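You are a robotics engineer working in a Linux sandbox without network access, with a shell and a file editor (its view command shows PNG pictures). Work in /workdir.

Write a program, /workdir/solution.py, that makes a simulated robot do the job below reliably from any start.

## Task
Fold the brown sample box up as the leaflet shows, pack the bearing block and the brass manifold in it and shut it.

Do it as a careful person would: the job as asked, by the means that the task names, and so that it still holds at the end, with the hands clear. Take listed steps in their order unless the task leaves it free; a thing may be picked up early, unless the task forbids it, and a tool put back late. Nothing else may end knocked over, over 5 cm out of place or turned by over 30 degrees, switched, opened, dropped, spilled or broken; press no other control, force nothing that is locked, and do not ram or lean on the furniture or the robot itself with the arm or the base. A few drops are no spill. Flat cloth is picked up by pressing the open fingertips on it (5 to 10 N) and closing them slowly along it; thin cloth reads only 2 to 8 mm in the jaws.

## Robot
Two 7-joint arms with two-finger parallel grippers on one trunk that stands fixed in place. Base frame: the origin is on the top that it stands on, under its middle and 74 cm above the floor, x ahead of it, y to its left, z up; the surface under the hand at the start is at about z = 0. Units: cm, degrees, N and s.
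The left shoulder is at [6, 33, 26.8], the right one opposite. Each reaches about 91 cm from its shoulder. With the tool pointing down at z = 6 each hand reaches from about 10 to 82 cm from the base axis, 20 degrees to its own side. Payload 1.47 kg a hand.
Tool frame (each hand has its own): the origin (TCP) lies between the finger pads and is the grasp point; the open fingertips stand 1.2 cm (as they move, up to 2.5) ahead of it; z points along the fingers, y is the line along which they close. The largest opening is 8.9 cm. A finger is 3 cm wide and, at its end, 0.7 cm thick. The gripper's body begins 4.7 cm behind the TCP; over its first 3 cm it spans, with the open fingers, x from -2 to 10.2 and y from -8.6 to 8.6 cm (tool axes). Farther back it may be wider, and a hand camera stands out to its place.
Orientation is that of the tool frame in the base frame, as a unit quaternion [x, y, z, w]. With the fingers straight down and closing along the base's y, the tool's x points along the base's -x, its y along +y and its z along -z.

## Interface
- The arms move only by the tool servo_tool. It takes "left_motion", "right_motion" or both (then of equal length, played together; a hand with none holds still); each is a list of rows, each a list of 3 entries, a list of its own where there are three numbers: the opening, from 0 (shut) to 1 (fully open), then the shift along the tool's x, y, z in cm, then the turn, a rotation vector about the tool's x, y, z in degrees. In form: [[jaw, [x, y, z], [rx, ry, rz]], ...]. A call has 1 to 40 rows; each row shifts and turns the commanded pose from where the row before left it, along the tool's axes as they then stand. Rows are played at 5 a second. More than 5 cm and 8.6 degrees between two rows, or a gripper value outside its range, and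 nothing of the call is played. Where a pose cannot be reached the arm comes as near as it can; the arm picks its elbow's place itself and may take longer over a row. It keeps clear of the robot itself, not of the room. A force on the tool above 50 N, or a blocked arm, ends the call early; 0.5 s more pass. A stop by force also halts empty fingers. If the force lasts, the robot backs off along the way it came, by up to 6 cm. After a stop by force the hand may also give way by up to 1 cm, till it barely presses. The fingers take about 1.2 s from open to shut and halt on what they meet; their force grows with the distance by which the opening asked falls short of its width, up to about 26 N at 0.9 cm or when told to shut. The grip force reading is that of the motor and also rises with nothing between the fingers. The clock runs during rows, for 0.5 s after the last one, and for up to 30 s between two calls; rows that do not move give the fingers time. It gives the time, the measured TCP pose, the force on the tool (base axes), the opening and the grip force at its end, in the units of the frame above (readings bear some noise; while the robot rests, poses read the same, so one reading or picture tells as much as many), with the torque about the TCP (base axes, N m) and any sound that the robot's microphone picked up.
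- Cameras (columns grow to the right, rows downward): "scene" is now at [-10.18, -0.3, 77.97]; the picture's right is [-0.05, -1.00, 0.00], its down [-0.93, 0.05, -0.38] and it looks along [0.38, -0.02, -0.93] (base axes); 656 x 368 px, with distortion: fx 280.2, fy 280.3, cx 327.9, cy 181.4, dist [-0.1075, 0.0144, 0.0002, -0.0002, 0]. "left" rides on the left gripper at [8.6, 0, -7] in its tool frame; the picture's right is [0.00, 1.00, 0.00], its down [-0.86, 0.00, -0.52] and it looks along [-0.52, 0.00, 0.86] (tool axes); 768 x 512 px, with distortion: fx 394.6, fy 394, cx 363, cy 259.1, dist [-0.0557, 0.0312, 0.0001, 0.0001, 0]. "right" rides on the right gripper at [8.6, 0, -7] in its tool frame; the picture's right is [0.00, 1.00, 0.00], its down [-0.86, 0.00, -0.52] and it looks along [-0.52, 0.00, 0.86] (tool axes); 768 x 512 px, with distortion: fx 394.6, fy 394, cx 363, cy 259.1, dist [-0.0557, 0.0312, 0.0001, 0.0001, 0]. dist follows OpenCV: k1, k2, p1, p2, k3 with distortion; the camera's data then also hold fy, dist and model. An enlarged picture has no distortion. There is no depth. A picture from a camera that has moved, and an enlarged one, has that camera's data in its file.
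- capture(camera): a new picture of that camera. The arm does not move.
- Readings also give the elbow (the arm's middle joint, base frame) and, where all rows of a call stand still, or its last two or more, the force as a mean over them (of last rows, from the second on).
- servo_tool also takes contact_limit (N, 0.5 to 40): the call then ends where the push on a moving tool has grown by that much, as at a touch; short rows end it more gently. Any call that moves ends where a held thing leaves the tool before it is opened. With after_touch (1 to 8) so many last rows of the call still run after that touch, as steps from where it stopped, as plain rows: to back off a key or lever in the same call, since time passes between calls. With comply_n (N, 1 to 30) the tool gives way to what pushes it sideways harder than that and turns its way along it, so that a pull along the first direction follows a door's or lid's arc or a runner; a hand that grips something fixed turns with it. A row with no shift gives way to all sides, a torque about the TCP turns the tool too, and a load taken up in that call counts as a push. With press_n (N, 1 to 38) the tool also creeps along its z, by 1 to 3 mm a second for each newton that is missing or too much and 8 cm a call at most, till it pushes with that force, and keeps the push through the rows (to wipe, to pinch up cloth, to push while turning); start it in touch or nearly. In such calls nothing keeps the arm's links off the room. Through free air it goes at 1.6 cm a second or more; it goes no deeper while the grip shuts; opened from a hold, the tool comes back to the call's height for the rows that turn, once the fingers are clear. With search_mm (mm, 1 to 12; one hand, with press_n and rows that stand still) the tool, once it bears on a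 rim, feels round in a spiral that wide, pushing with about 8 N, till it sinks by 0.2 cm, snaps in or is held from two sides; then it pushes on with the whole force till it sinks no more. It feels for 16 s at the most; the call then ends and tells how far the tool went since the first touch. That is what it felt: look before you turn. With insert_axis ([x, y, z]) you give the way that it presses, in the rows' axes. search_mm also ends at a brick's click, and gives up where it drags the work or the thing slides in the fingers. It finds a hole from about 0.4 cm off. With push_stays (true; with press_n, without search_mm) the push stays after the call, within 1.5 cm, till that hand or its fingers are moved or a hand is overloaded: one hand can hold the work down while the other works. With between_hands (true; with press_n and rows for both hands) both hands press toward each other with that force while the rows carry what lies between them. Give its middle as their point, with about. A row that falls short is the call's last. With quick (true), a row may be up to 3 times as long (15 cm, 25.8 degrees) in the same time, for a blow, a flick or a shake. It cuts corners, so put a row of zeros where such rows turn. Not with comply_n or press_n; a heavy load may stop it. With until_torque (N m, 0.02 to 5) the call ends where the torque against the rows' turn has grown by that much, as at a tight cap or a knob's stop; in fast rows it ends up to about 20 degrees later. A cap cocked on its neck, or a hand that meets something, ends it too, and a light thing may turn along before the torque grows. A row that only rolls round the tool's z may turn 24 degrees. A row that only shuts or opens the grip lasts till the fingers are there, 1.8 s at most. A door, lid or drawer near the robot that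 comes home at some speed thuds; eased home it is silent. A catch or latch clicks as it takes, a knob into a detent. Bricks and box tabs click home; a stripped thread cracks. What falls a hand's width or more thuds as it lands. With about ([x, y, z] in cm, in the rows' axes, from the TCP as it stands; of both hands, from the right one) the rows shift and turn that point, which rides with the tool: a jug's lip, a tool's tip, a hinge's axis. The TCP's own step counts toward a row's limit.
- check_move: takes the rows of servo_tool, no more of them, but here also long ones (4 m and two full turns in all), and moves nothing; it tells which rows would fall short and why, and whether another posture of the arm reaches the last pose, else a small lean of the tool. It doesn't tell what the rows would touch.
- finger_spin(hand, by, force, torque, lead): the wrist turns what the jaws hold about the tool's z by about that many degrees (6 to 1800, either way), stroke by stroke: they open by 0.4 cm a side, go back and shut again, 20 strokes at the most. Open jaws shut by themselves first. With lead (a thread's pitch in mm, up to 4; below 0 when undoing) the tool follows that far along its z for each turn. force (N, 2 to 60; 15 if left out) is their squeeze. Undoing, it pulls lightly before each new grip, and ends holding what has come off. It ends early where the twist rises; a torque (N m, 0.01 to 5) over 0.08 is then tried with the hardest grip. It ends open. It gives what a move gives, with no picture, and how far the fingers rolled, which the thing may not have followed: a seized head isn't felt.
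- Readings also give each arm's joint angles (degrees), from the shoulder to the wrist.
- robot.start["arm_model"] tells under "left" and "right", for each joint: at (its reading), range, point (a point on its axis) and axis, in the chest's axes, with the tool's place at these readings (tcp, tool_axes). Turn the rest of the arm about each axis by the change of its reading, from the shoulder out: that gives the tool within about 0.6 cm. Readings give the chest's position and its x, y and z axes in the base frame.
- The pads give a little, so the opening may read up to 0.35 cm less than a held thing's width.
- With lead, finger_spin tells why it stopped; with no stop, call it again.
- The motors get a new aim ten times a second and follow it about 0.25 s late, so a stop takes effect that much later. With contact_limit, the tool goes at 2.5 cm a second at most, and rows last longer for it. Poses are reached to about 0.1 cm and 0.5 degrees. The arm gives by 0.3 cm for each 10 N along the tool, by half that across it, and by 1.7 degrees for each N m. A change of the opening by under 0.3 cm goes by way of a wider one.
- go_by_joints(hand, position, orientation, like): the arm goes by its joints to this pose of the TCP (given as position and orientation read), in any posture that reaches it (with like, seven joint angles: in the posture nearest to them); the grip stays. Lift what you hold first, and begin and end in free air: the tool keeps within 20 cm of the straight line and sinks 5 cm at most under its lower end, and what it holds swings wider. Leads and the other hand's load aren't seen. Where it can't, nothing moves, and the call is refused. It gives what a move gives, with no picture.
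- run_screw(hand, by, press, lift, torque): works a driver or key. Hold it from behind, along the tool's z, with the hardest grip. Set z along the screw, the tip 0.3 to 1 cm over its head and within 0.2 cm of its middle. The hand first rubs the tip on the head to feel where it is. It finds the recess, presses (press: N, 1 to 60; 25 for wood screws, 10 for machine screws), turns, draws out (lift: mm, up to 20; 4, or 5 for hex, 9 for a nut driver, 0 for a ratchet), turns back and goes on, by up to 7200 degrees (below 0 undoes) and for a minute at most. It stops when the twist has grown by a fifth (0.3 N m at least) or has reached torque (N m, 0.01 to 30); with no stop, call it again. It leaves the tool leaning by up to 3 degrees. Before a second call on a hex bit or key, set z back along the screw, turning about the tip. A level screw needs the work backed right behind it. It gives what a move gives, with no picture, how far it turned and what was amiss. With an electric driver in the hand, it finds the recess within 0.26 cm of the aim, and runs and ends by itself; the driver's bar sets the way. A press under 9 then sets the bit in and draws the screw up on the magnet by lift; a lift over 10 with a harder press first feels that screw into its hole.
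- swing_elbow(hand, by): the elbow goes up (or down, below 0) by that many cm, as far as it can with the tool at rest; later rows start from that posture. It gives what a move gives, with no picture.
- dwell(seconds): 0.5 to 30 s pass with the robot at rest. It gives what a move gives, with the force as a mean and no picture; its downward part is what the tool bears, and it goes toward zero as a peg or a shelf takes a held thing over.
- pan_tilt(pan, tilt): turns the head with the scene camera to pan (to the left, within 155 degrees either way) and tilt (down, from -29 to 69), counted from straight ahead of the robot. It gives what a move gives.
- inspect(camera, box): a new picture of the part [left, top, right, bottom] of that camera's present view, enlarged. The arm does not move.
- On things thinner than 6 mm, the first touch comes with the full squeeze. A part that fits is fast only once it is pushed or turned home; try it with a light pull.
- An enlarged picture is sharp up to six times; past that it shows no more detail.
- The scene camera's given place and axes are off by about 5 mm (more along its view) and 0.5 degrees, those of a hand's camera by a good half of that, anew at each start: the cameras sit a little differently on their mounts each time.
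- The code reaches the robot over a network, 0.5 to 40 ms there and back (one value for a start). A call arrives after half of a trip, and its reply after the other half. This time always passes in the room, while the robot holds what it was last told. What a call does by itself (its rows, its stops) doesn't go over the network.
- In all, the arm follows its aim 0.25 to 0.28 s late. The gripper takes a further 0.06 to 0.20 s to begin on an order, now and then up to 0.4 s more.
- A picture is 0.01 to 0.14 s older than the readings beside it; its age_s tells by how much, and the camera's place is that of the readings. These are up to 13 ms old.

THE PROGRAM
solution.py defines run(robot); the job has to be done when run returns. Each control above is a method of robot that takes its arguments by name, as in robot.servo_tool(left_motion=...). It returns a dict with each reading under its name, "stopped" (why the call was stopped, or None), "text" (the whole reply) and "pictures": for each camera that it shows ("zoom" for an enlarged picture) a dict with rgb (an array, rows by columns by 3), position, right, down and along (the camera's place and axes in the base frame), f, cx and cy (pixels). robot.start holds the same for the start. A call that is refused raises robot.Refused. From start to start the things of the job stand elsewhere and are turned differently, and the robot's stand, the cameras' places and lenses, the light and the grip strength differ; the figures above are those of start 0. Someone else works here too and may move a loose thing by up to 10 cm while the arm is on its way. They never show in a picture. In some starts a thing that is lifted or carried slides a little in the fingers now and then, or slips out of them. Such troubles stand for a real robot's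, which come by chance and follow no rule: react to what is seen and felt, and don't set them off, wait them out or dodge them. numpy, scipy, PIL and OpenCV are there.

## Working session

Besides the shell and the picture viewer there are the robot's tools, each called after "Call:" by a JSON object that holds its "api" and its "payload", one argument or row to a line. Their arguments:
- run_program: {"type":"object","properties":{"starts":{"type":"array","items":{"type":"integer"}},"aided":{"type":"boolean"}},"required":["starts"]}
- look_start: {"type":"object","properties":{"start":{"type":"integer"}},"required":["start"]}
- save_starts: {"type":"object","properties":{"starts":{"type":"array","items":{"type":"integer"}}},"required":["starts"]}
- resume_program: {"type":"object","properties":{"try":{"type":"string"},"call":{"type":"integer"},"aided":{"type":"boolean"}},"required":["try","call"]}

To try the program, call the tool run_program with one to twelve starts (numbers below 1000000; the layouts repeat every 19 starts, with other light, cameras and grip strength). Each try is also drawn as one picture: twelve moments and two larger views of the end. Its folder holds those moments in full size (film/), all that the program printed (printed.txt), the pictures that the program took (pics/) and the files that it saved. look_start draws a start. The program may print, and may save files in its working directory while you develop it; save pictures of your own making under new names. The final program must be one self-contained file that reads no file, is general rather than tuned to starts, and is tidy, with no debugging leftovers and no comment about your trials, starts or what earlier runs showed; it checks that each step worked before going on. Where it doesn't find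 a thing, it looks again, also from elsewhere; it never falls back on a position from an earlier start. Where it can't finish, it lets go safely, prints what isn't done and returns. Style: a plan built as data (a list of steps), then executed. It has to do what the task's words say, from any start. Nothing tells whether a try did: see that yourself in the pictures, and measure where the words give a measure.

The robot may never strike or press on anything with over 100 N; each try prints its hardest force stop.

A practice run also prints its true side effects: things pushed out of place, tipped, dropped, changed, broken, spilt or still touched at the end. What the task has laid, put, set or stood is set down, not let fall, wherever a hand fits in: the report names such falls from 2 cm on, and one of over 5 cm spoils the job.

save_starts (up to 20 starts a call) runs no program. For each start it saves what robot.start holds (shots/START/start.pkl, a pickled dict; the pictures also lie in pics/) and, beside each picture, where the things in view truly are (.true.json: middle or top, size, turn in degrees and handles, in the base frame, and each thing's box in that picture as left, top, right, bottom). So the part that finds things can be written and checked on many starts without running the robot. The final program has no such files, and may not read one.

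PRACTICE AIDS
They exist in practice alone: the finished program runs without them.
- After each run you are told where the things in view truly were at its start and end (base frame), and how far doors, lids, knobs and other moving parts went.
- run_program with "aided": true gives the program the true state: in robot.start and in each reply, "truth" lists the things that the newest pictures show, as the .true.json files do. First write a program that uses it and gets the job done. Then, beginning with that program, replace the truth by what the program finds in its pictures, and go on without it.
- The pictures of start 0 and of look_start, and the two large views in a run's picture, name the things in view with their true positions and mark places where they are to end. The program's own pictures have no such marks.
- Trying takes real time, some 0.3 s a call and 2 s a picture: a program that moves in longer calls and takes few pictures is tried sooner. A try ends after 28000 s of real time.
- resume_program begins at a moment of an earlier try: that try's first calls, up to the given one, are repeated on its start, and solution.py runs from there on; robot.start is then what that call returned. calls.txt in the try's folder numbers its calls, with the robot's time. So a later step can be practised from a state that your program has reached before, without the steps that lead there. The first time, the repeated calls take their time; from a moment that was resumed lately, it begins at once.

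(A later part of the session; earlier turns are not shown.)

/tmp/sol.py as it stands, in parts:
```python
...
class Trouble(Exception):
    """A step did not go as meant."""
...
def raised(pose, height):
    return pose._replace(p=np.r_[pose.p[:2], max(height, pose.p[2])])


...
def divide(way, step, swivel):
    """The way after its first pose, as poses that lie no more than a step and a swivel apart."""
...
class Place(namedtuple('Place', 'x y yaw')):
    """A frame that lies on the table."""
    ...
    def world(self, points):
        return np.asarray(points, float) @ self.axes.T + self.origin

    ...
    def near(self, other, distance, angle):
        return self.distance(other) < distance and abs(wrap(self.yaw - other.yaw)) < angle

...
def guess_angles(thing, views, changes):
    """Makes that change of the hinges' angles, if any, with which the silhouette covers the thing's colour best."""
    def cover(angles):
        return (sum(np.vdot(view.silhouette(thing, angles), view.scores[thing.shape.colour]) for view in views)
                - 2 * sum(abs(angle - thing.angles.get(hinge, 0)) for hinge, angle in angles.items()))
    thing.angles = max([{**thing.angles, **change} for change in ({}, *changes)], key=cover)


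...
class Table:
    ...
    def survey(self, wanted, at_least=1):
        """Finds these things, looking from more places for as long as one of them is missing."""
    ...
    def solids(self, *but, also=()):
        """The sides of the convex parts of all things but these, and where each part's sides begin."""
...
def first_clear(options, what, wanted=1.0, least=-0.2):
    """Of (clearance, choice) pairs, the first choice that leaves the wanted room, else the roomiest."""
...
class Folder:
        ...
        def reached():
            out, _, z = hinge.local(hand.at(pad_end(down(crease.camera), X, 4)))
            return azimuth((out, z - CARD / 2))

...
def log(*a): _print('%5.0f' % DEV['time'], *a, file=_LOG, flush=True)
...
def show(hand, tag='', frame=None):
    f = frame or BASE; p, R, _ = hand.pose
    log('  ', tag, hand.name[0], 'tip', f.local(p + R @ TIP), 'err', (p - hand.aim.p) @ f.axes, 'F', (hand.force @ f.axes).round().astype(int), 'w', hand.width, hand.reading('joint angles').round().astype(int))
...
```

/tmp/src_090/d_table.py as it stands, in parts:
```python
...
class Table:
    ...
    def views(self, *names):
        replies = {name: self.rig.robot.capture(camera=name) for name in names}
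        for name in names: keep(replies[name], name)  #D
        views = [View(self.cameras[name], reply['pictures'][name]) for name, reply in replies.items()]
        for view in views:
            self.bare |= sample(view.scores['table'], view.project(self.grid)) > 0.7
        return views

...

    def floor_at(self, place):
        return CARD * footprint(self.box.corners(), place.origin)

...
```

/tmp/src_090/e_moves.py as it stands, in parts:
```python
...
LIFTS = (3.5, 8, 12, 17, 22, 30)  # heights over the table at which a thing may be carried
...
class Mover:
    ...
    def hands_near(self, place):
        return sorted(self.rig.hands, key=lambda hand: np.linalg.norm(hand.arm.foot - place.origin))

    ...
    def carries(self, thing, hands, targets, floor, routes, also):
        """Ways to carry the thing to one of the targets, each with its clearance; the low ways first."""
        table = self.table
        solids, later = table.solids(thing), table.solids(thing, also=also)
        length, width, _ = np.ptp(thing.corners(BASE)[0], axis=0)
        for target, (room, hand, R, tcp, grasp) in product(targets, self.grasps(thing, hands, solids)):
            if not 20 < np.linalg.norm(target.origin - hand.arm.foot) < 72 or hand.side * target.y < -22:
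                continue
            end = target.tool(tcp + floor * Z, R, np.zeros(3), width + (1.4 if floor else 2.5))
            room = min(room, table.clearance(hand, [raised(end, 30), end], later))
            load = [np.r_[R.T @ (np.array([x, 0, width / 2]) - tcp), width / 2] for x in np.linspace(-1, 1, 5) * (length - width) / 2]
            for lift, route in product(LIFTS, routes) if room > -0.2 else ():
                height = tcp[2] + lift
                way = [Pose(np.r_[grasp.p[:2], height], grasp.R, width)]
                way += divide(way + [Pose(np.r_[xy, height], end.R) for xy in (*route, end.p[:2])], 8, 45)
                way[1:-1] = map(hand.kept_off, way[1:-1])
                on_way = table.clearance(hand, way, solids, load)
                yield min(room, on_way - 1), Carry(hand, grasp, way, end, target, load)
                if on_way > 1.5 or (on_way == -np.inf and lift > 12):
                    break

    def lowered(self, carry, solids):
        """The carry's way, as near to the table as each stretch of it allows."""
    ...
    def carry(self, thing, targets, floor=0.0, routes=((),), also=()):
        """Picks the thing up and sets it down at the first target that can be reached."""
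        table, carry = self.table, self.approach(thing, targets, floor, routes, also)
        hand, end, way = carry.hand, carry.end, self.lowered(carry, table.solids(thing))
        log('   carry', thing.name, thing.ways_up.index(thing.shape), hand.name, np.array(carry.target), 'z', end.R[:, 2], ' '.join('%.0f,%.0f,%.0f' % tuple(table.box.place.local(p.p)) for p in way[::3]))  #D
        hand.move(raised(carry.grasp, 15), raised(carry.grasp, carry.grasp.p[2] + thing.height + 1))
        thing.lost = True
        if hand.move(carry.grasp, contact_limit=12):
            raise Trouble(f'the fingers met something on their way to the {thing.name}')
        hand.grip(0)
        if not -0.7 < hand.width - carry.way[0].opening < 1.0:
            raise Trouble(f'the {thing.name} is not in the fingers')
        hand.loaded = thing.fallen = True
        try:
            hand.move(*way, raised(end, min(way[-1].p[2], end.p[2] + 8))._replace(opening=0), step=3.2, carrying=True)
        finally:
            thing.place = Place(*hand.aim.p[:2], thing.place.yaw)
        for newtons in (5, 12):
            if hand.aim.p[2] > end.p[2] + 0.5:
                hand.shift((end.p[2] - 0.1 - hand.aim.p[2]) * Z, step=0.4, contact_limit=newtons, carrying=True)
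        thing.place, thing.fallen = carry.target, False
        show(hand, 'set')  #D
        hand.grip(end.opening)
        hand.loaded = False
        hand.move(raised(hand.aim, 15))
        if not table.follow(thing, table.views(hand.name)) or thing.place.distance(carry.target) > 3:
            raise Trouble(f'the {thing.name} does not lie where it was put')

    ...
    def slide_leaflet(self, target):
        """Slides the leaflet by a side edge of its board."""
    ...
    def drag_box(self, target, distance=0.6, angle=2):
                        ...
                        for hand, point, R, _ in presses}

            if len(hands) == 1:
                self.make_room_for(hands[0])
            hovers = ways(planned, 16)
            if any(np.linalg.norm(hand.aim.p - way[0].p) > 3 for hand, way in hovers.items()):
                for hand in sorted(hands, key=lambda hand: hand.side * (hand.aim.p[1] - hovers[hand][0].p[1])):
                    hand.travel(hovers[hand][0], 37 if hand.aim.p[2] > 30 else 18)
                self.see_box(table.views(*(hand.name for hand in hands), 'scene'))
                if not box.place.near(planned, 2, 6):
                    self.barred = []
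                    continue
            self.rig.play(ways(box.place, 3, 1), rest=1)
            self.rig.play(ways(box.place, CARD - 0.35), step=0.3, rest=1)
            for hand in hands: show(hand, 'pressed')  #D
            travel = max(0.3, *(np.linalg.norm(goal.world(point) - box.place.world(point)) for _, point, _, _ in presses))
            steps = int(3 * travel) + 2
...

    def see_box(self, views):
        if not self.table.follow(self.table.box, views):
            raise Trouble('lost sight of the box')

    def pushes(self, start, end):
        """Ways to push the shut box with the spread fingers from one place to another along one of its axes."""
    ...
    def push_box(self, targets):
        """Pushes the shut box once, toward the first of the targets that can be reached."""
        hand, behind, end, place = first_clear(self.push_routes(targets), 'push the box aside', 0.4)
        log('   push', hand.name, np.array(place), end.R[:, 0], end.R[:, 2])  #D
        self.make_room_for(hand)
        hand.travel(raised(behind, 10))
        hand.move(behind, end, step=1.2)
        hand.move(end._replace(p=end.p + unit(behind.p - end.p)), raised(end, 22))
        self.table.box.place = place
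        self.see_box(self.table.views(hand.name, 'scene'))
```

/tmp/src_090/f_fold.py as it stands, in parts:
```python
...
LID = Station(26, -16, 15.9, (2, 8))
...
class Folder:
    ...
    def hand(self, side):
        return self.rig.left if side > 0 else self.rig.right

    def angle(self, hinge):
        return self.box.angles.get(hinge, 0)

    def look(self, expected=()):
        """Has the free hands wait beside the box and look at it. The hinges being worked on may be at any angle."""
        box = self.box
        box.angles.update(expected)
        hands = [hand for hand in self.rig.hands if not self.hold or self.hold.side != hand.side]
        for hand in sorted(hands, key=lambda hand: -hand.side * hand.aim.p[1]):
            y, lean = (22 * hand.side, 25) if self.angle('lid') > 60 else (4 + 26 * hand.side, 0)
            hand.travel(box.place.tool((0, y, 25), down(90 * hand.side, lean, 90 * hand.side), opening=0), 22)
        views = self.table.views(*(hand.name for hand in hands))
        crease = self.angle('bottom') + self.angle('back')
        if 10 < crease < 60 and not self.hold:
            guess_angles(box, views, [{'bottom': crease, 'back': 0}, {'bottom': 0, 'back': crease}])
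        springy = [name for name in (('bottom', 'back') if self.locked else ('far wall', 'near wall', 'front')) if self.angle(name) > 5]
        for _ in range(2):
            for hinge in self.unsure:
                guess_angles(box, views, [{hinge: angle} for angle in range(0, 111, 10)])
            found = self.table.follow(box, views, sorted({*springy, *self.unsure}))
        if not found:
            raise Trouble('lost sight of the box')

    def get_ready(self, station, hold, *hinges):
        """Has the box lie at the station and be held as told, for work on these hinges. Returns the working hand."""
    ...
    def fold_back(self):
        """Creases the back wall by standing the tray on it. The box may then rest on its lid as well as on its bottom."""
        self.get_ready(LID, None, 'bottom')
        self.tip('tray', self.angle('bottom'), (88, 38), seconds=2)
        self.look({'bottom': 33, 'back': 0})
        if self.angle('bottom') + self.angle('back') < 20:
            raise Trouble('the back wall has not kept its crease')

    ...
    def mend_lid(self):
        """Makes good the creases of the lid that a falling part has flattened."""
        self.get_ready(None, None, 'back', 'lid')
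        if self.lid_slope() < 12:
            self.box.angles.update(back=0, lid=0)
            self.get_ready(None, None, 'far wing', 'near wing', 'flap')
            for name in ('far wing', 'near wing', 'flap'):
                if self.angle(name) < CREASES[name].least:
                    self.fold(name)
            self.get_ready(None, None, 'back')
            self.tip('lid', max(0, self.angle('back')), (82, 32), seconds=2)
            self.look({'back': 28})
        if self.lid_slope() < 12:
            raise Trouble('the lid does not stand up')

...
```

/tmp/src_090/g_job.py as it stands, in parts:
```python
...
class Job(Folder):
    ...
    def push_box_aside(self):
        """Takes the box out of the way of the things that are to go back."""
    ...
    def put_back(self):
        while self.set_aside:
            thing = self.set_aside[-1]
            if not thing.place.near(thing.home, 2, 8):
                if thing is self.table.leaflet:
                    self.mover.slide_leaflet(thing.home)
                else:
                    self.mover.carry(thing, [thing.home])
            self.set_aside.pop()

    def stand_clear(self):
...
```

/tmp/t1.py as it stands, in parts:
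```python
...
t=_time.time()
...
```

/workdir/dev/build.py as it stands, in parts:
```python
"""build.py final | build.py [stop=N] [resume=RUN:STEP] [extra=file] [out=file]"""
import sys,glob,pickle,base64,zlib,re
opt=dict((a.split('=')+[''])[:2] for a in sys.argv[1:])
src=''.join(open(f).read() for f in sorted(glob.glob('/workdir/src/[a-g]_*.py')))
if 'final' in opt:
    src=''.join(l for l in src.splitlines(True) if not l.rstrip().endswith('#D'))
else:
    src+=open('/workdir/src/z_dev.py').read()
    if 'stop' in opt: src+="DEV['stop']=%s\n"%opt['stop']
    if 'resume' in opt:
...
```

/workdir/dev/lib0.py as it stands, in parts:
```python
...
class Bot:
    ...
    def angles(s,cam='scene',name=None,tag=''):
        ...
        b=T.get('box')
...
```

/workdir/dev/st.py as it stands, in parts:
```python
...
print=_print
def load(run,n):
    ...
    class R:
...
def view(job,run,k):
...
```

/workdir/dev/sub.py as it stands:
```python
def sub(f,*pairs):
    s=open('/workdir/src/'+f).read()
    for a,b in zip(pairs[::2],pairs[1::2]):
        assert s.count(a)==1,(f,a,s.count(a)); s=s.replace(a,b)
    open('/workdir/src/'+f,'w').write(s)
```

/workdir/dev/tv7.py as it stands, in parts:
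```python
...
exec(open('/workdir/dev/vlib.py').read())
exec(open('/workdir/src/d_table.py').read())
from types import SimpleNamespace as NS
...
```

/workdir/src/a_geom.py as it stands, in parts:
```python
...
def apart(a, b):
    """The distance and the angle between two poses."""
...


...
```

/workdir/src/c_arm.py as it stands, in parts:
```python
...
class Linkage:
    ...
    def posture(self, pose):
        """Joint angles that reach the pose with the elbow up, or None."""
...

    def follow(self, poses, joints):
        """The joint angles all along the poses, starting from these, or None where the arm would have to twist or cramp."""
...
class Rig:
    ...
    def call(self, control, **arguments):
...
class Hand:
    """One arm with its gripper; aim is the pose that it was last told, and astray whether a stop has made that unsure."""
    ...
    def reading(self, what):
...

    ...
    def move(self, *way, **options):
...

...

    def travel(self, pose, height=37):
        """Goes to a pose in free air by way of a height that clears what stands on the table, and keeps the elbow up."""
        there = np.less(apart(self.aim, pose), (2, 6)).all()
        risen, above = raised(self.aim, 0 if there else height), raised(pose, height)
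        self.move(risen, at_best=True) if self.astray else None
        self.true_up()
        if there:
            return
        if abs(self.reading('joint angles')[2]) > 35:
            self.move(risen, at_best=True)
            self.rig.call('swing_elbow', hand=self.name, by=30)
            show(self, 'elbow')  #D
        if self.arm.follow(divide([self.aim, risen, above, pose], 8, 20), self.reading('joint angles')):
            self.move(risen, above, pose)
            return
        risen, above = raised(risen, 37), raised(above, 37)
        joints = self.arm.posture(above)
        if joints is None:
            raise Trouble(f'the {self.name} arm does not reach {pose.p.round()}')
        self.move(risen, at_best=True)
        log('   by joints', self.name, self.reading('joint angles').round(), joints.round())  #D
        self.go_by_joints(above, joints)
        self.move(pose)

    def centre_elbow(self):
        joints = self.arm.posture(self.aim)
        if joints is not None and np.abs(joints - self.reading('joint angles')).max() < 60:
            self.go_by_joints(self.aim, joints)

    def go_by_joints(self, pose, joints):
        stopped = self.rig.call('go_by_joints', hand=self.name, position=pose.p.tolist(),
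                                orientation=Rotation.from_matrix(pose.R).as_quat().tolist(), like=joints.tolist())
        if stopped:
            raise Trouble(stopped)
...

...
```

```bash
cd /workdir; python - <<'E'
exec(open('dev/sub.py').read())
s=open('src/c_arm.py').read()
a=s.index('    def travel(self'); b=s.index('    def centre_elbow')
s=s[:a]+'''    def travel(self, pose, height=37):
        """Goes to a pose in free air by way of a height that clears what stands on the table, and keeps the elbow up."""
        if np.greater(apart(self.aim, pose), (2, 6)).any():
            risen, above = raised(self.aim, height), raised(pose, height)
            if self.astray:
                self.move(risen, at_best=True)
                self.true_up()
            if abs(self.reading('joint angles')[2]) > 35:
                self.move(risen, at_best=True)
                self.rig.call('swing_elbow', hand=self.name, by=30)
                show(self, 'elbow')  #D
            if self.arm.follow(divide([self.aim, risen, above, pose], 8, 20), self.reading('joint angles')):
                self.move(risen, above, pose)
            else:
                self.change_posture(raised(risen, 37), raised(above, 37))
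                self.move(pose)
        self.true_up()

    def true_up(self):
        """A stop, or a row that the arm fell short of, leaves it off its aim for good; going there by the joints mends that."""
        if self.astray or np.greater(apart(self.aim, self.pose), (0.2, 0.7)).any():
            if not self.astray: log('   true up', self.name, np.array(apart(self.aim, self.pose)))  #D
            self.go_by_joints(self.aim, self.reading('joint angles'))

    def change_posture(self, start, end):
        joints = self.arm.posture(end)
        if joints is None:
            raise Trouble(f'the {self.name} arm does not reach {end.p.round()}')
        self.move(start, at_best=True)
        log('   by joints', self.name, self.reading('joint angles').round(), joints.round())  #D
        self.go_by_joints(end, joints)

'''+s[b:]
open('src/c_arm.py','w').write(s)

sub('d_table.py','''    def floor_at(self, place):''','''    def see_box(self, views, hinges=(), unsure=(), held=False):
        """Follows the box and these hinges; the unsure ones may be at any angle.

        Once its back wall is creased, the open box may rest on its lid as well as on its bottom.
        """
        box = self.box
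        crease = box.angles.get('bottom', 0) + box.angles.get('back', 0)
        if 10 < crease < 60 and not held:
            guess_angles(box, views, [{'bottom': crease, 'back': 0}, {'bottom': 0, 'back': crease}])
        hinges = sorted({*unsure, *(hinge for hinge in hinges if box.angles.get(hinge, 0) > 5)})
        for _ in range(2 if hinges else 1):
            for hinge in unsure:
                guess_angles(box, views, [{hinge: angle} for angle in range(0, 111, 10)])
            found = self.follow(box, views, hinges)
        if not found:
            raise Trouble('lost sight of the box')

    def floor_at(self, place):''')
sub('f_fold.py','''        views = self.table.views(*(hand.name for hand in hands))
        crease = self.angle('bottom') + self.angle('back')
        if 10 < crease < 60 and not self.hold:
            guess_angles(box, views, [{'bottom': crease, 'back': 0}, {'bottom': 0, 'back': crease}])
        springy = [name for name in (('bottom', 'back') if self.locked else ('far wall', 'near wall', 'front')) if self.angle(name) > 5]
        for _ in range(2):
            for hinge in self.unsure:
                guess_angles(box, views, [{hinge: angle} for angle in range(0, 111, 10)])
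            found = self.table.follow(box, views, sorted({*springy, *self.unsure}))
        if not found:
            raise Trouble('lost sight of the box')
''','''        springy = ('bottom', 'back') if self.locked else ('far wall', 'near wall', 'front')
        self.table.see_box(self.table.views(*(hand.name for hand in hands)), springy, self.unsure, bool(self.hold))
''',
'''        """Creases the back wall by standing the tray on it. The box may then rest on its lid as well as on its bottom."""
        self.get_ready(LID, None, 'bottom')
''','''        """Creases the back wall by standing the tray on it."""
        self.get_ready(LID, None, 'bottom', 'back')
''',
"(82, 32), seconds=2)","(88, 32), seconds=5)")
s=open('src/e_moves.py').read()
s=s.replace('''    def see_box(self, views):
        if not self.table.follow(self.table.box, views):
            raise Trouble('lost sight of the box')

''','').replace('self.see_box(table.views','table.see_box(table.views').replace('self.see_box(self.table.views','self.table.see_box(self.table.views')
open('src/e_moves.py','w').write(s)
E
grep -n "see_box" src/*.py; python dev/build.py out=/tmp/sol.py; cat > /tmp/t68.py <<'E'
exec(open('/workdir/dev/st.py').read())
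job=load('090_start68',15); t=job.table; box=t.box
box.angles.update({n:90 for n,a in box.angles.items() if a>60})
for ks,exp in (((114,115),{}),((116,117),{'bottom':33,'back':0}),((118,119),{})):
    if not exp and ks[0]==114: box.place=Place(24.9,-15.9,0.1)
    box.angles.update(exp)
    t.see_box([view(job,'090_start68',k) for k in ks],('bottom','back'),('bottom','back'))
    print(box.place,{k:round(v) for k,v in box.angles.items()})
t.see_box([view(job,'090_start68',k) for k in (120,121,122)]); print(box.place)
print(open('/tmp/dry/log.txt').read()[-900:])
E
python /tmp/t68.py
```

```text
src/d_table.py:82:    def see_box(self, views, hinges=(), unsure=(), held=False):
src/e_moves.py:271:                table.see_box(table.views(*(hand.name for hand in hands), 'scene'))
src/e_moves.py:286:            table.see_box(table.views(*(hand.name for hand in hands), 'scene'))
src/e_moves.py:322:        self.table.see_box(self.table.views(hand.name, 'scene'))
src/f_fold.py:62:        self.table.see_box(self.table.views(*(hand.name for hand in hands)), springy, self.unsure, bool(self.hold))
1959 lines
Place(x=np.float64(25.017579715966185), y=np.float64(-15.788253066894903), yaw=np.float64(0.5350515050127518)) {'near wall': 90, 'bottom': -2, 'back': 0, 'far wall': 90, 'far back ear': 90, 'far front ear': 90, 'near front ear': 90, 'near back ear': 90, 'front': 90, 'strip': 90, 'inner': 90}
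Place(x=np.float64(25.10441981218011), y=np.float64(-11.648570545264333), yaw=np.float64(0.1884399419748266)) {'near wall': 90, 'bottom': -2, 'back': 14, 'far wall': 90, 'far back ear': 90, 'far front ear': 90, 'near front ear': 90, 'near back ear': 90, 'front': 90, 'strip': 90, 'inner': 90}
Place(x=np.float64(25.117338149529463), y=np.float64(-11.776599804634959), yaw=np.float64(0.16908328854100407)) {'near wall': 90, 'bottom': -1, 'back': 13, 'far wall': 90, 'far back ear': 90, 'far front ear': 90, 'near front ear': 90, 'near back ear': 90, 'front': 90, 'strip': 90, 'inner': 90}
Place(x=np.float64(25.13114324295209), y=np.float64(-11.56302850185563), yaw=np.float64(0.8020038177984022))
  718   <99> box (25.0 -15.8 0.5)  nw=90 bo=-2 fw=90 fbe=90 ffe=90 nfe=90 nbe=90 f=90 s=90 i=90 sh 1.00
  718   <99> box (25.0 -15.8 0.5)   sh 1.00
  718   <99> box (25.1 -11.7 0.2)  b=14 sh 0.33
  718   <99> box (25.1 -11.6 0.2)   sh 1.00
  718   <99> box (25.1 -11.8 0.2)   sh 1.00
  718   <99> box (25.1 -11.8 0.2)   sh 1.00
  718   <99> box (25.1 -11.6 0.8)   sh 0.89
```

```bash
cd /workdir; python - <<'E'
exec(open('dev/sub.py').read())
sub('e_moves.py','''            load = [np.r_[R.T @ (np.array([x, 0, width / 2]) - tcp), width / 2] for x in np.linspace(-1, 1, 5) * (length - width) / 2]
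''','''            load = [np.r_[R.T @ (np.array([x, 0, width / 2 - sag]) - tcp), width / 2] for x in np.linspace(-1, 1, 5) * (length - width) / 2]
''',
'''        """Ways to carry the thing to one of the targets, each with its clearance; the low ways first."""
        table = self.table
''','''        """Ways to carry the thing to one of the targets, each with its clearance; the low ways first.

        A tall thing may sag in the fingers till they hold its top.
        """
        table, sag = self.table, max(0, thing.height - 1.7)
''',
'''        hand, end, way = carry.hand, carry.end, self.lowered(carry, table.solids(thing))
''','''        hand, end, way = carry.hand, carry.end, self.lowered(carry, table.solids(thing))
        if thing.fallen and table.floor_at(thing.place):
            way = [raised(pose, carry.grasp.p[2] + LIFTS[1]) for pose in way]
''',
'''        """Picks the thing up and sets it down at the first target that can be reached."""
''','''        """Picks the thing up and sets it down at the first target that can be reached; what fell into the box comes right out first."""
''')
sub('g_job.py','''        while self.set_aside:
            thing = self.set_aside[-1]
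            if not thing.place.near(thing.home, 2, 8):
                if thing is self.table.leaflet:
                    self.mover.slide_leaflet(thing.home)
                else:
                    self.mover.carry(thing, [thing.home])
            self.set_aside.pop()
''','''        """Takes the moved things home, round the box where that allows a lower way."""
        while self.set_aside:
            thing = self.set_aside[-1]
            if thing.fallen:
                self.table.survey([self.box])
                self.push_box_aside()
            if thing is self.table.leaflet and not thing.place.near(thing.home, 2, 8):
                self.mover.slide_leaflet(thing.home)
            elif thing.fallen or not thing.place.near(thing.home, 2, 8):
                routes = [self.box.place.world([(x, side * 16, 0), (x, -side * 16, 0)])[:, :2] for x in (18, -18) for side in (1, -1)]
                self.mover.carry(thing, [thing.home], routes=[(), *routes])
            self.set_aside.pop()
''')
E
python dev/build.py out=/tmp/sol.py; cat > /tmp/t83.py <<'E'
exec(open('/workdir/dev/st.py').read())
import glob,time
for run in sorted(glob.glob('/workdir/runs/0[89][079]_*/state24.pkl')):
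    run=run.split('/')[-2]
    job=load(run,24); t=job.table
    if t.stapler not in job.set_aside: continue
    if t.leaflet in job.set_aside and job.set_aside[-1] is t.leaflet: t.leaflet.place=t.leaflet.home
    th=t.stapler; t0=time.time()
    routes = [job.box.place.world([(x, side * 16, 0), (x, -side * 16, 0)])[:, :2] for x in (18, -18) for side in (1, -1)]
    try:
        c=first_clear(job.mover.carries(th, job.mover.hands_near(th.place), [th.home], 0, [(),*routes], ()),'x',0.5)
        way=job.mover.lowered(c,t.solids(th))
        print(run,c.hand.name,'box',np.array(job.box.place).round(),' '.join('%.0f,%.0f,%.0f'%tuple(p.p) for p in way[::3]),'%.1fs'%(time.time()-t0))
    except Trouble as e: print(run,e)
E
python /tmp/t83.py
```

```text
1968 lines
087_start55 right box [ 22. -16.   0.] 52,-14,6 46,-15,6 39,-16,6 0.4s
087_start64 left box [18.  5. -1.] 30,52,6 32,44,6 33,36,6 35,28,6 36,21,6 36,13,6 36,5,6 36,-3,6 36,-11,6 28,-13,6 20,-14,6 0.4s
089_start47 right box [ 22. -16.   1.] 48,-26,6 43,-21,6 39,-16,6 0.4s
089_start54 right box [ 16. -16.   0.] 48,-26,6 41,-21,6 34,-16,6 0.4s
089_start55 right box [ 22. -16.   0.] 52,-14,6 46,-15,6 40,-16,6 0.4s
090_start57 right box [ 18. -16.   0.] 50,-2,6 42,-6,6 35,-11,6 0.4s
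090_start62 right box [ 22. -16.   0.] 50,-16,6 42,-16,6 0.4s
090_start67 right box [ 18. -16.   0.] 42,-34,6 40,-31,6 0.4s
090_start70 right box [ 24. -16.   1.] 42,-34,6 39,-31,6 0.4s
090_start82 left box [24. 20.  2.] 66,39,6 61,33,6 56,28,6 52,22,6 47,17,6 42,11,6 37,6,6 32,1,6 28,-5,6 23,-10,6 18,-16,6 0.5s
090_start83 left box [18.  4.  3.] 31,52,6 32,44,6 33,37,6 34,29,6 35,21,6 35,13,6 36,5,6 36,-3,6 37,-11,6 29,-13,6 21,-15,6 0.4s
```

```bash
cd /workdir; python - <<'E'
exec(open('dev/sub.py').read())
sub('e_moves.py','''            load = [np.r_[R.T @ (np.array([x, 0, width / 2 - sag]) - tcp), width / 2] for x in np.linspace(-1, 1, 5) * (length - width) / 2]
            for lift, route in product(LIFTS, routes) if room > -0.2 else ():
                height = tcp[2] + lift
''','''            for lift, route in product(LIFTS, routes) if room > -0.2 else ():
                height, sag = tcp[2] + lift, np.clip(thing.height - 1.7, 0, lift - LIFTS[0])
                load = [np.r_[R.T @ ((x, 0, width / 2 - sag) - tcp), width / 2] for x in np.linspace(-1, 1, 5) * (length - width) / 2]
''',
"        table, sag = self.table, max(0, thing.height - 1.7)\n","        table = self.table\n")
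E
python dev/build.py out=/tmp/sol.py; python /tmp/t83.py | tail -3; (python dev/dry.py 0 | tail -4 & python dev/dry.py 7 | tail -4; wait)
```

```text
1968 lines
090_start70 right box [ 24. -16.   1.] 42,-34,6 39,-31,6 0.4s
090_start82 left box [24. 20.  2.] 66,39,6 61,33,6 56,28,6 52,22,6 47,17,6 42,11,6 37,6,6 32,1,6 28,-5,6 23,-10,6 18,-16,6 0.5s
090_start83 left box [18.  4.  3.] 31,52,6 32,44,6 33,37,6 34,29,6 35,21,6 35,13,6 36,5,6 36,-3,6 37,-11,6 29,-13,6 21,-15,6 0.5s
   UNREACHED (4, 'left', [14.0, -3.0, 15.0], [70.0, -22.0, 6.0, 151.0, -4.0, 50.0, 168.0])
   UNREACHED (4, 'left', [14.0, -3.0, 10.0], [60.0, -14.0, 20.0, 146.0, -2.0, 46.0, 171.0])
   UNREACHED (4, 'left', [14.0, -3.0, 6.0], [60.0, -14.0, 20.0, 146.0, -2.0, 46.0, 171.0])
   unreached in steps [4, 9, 17]
   UNREACHED (3, 'left', [26.0, 24.0, 2.0], [22.0, -19.0, 2.0, 178.0, 1.0, 21.0, 30.0])
   UNREACHED (3, 'left', [26.0, 24.0, 2.0], [9.0, -20.0, 22.0, 178.0, 20.0, 22.0, 20.0])
   UNREACHED (3, 'left', [26.0, 23.0, 2.0], [10.0, -21.0, 23.0, 178.0, 21.0, 23.0, 22.0])
   unreached in steps [3, 4, 9, 17]
```

```bash
cd /workdir; python dev/build.py
```

```text
1968 lines
```

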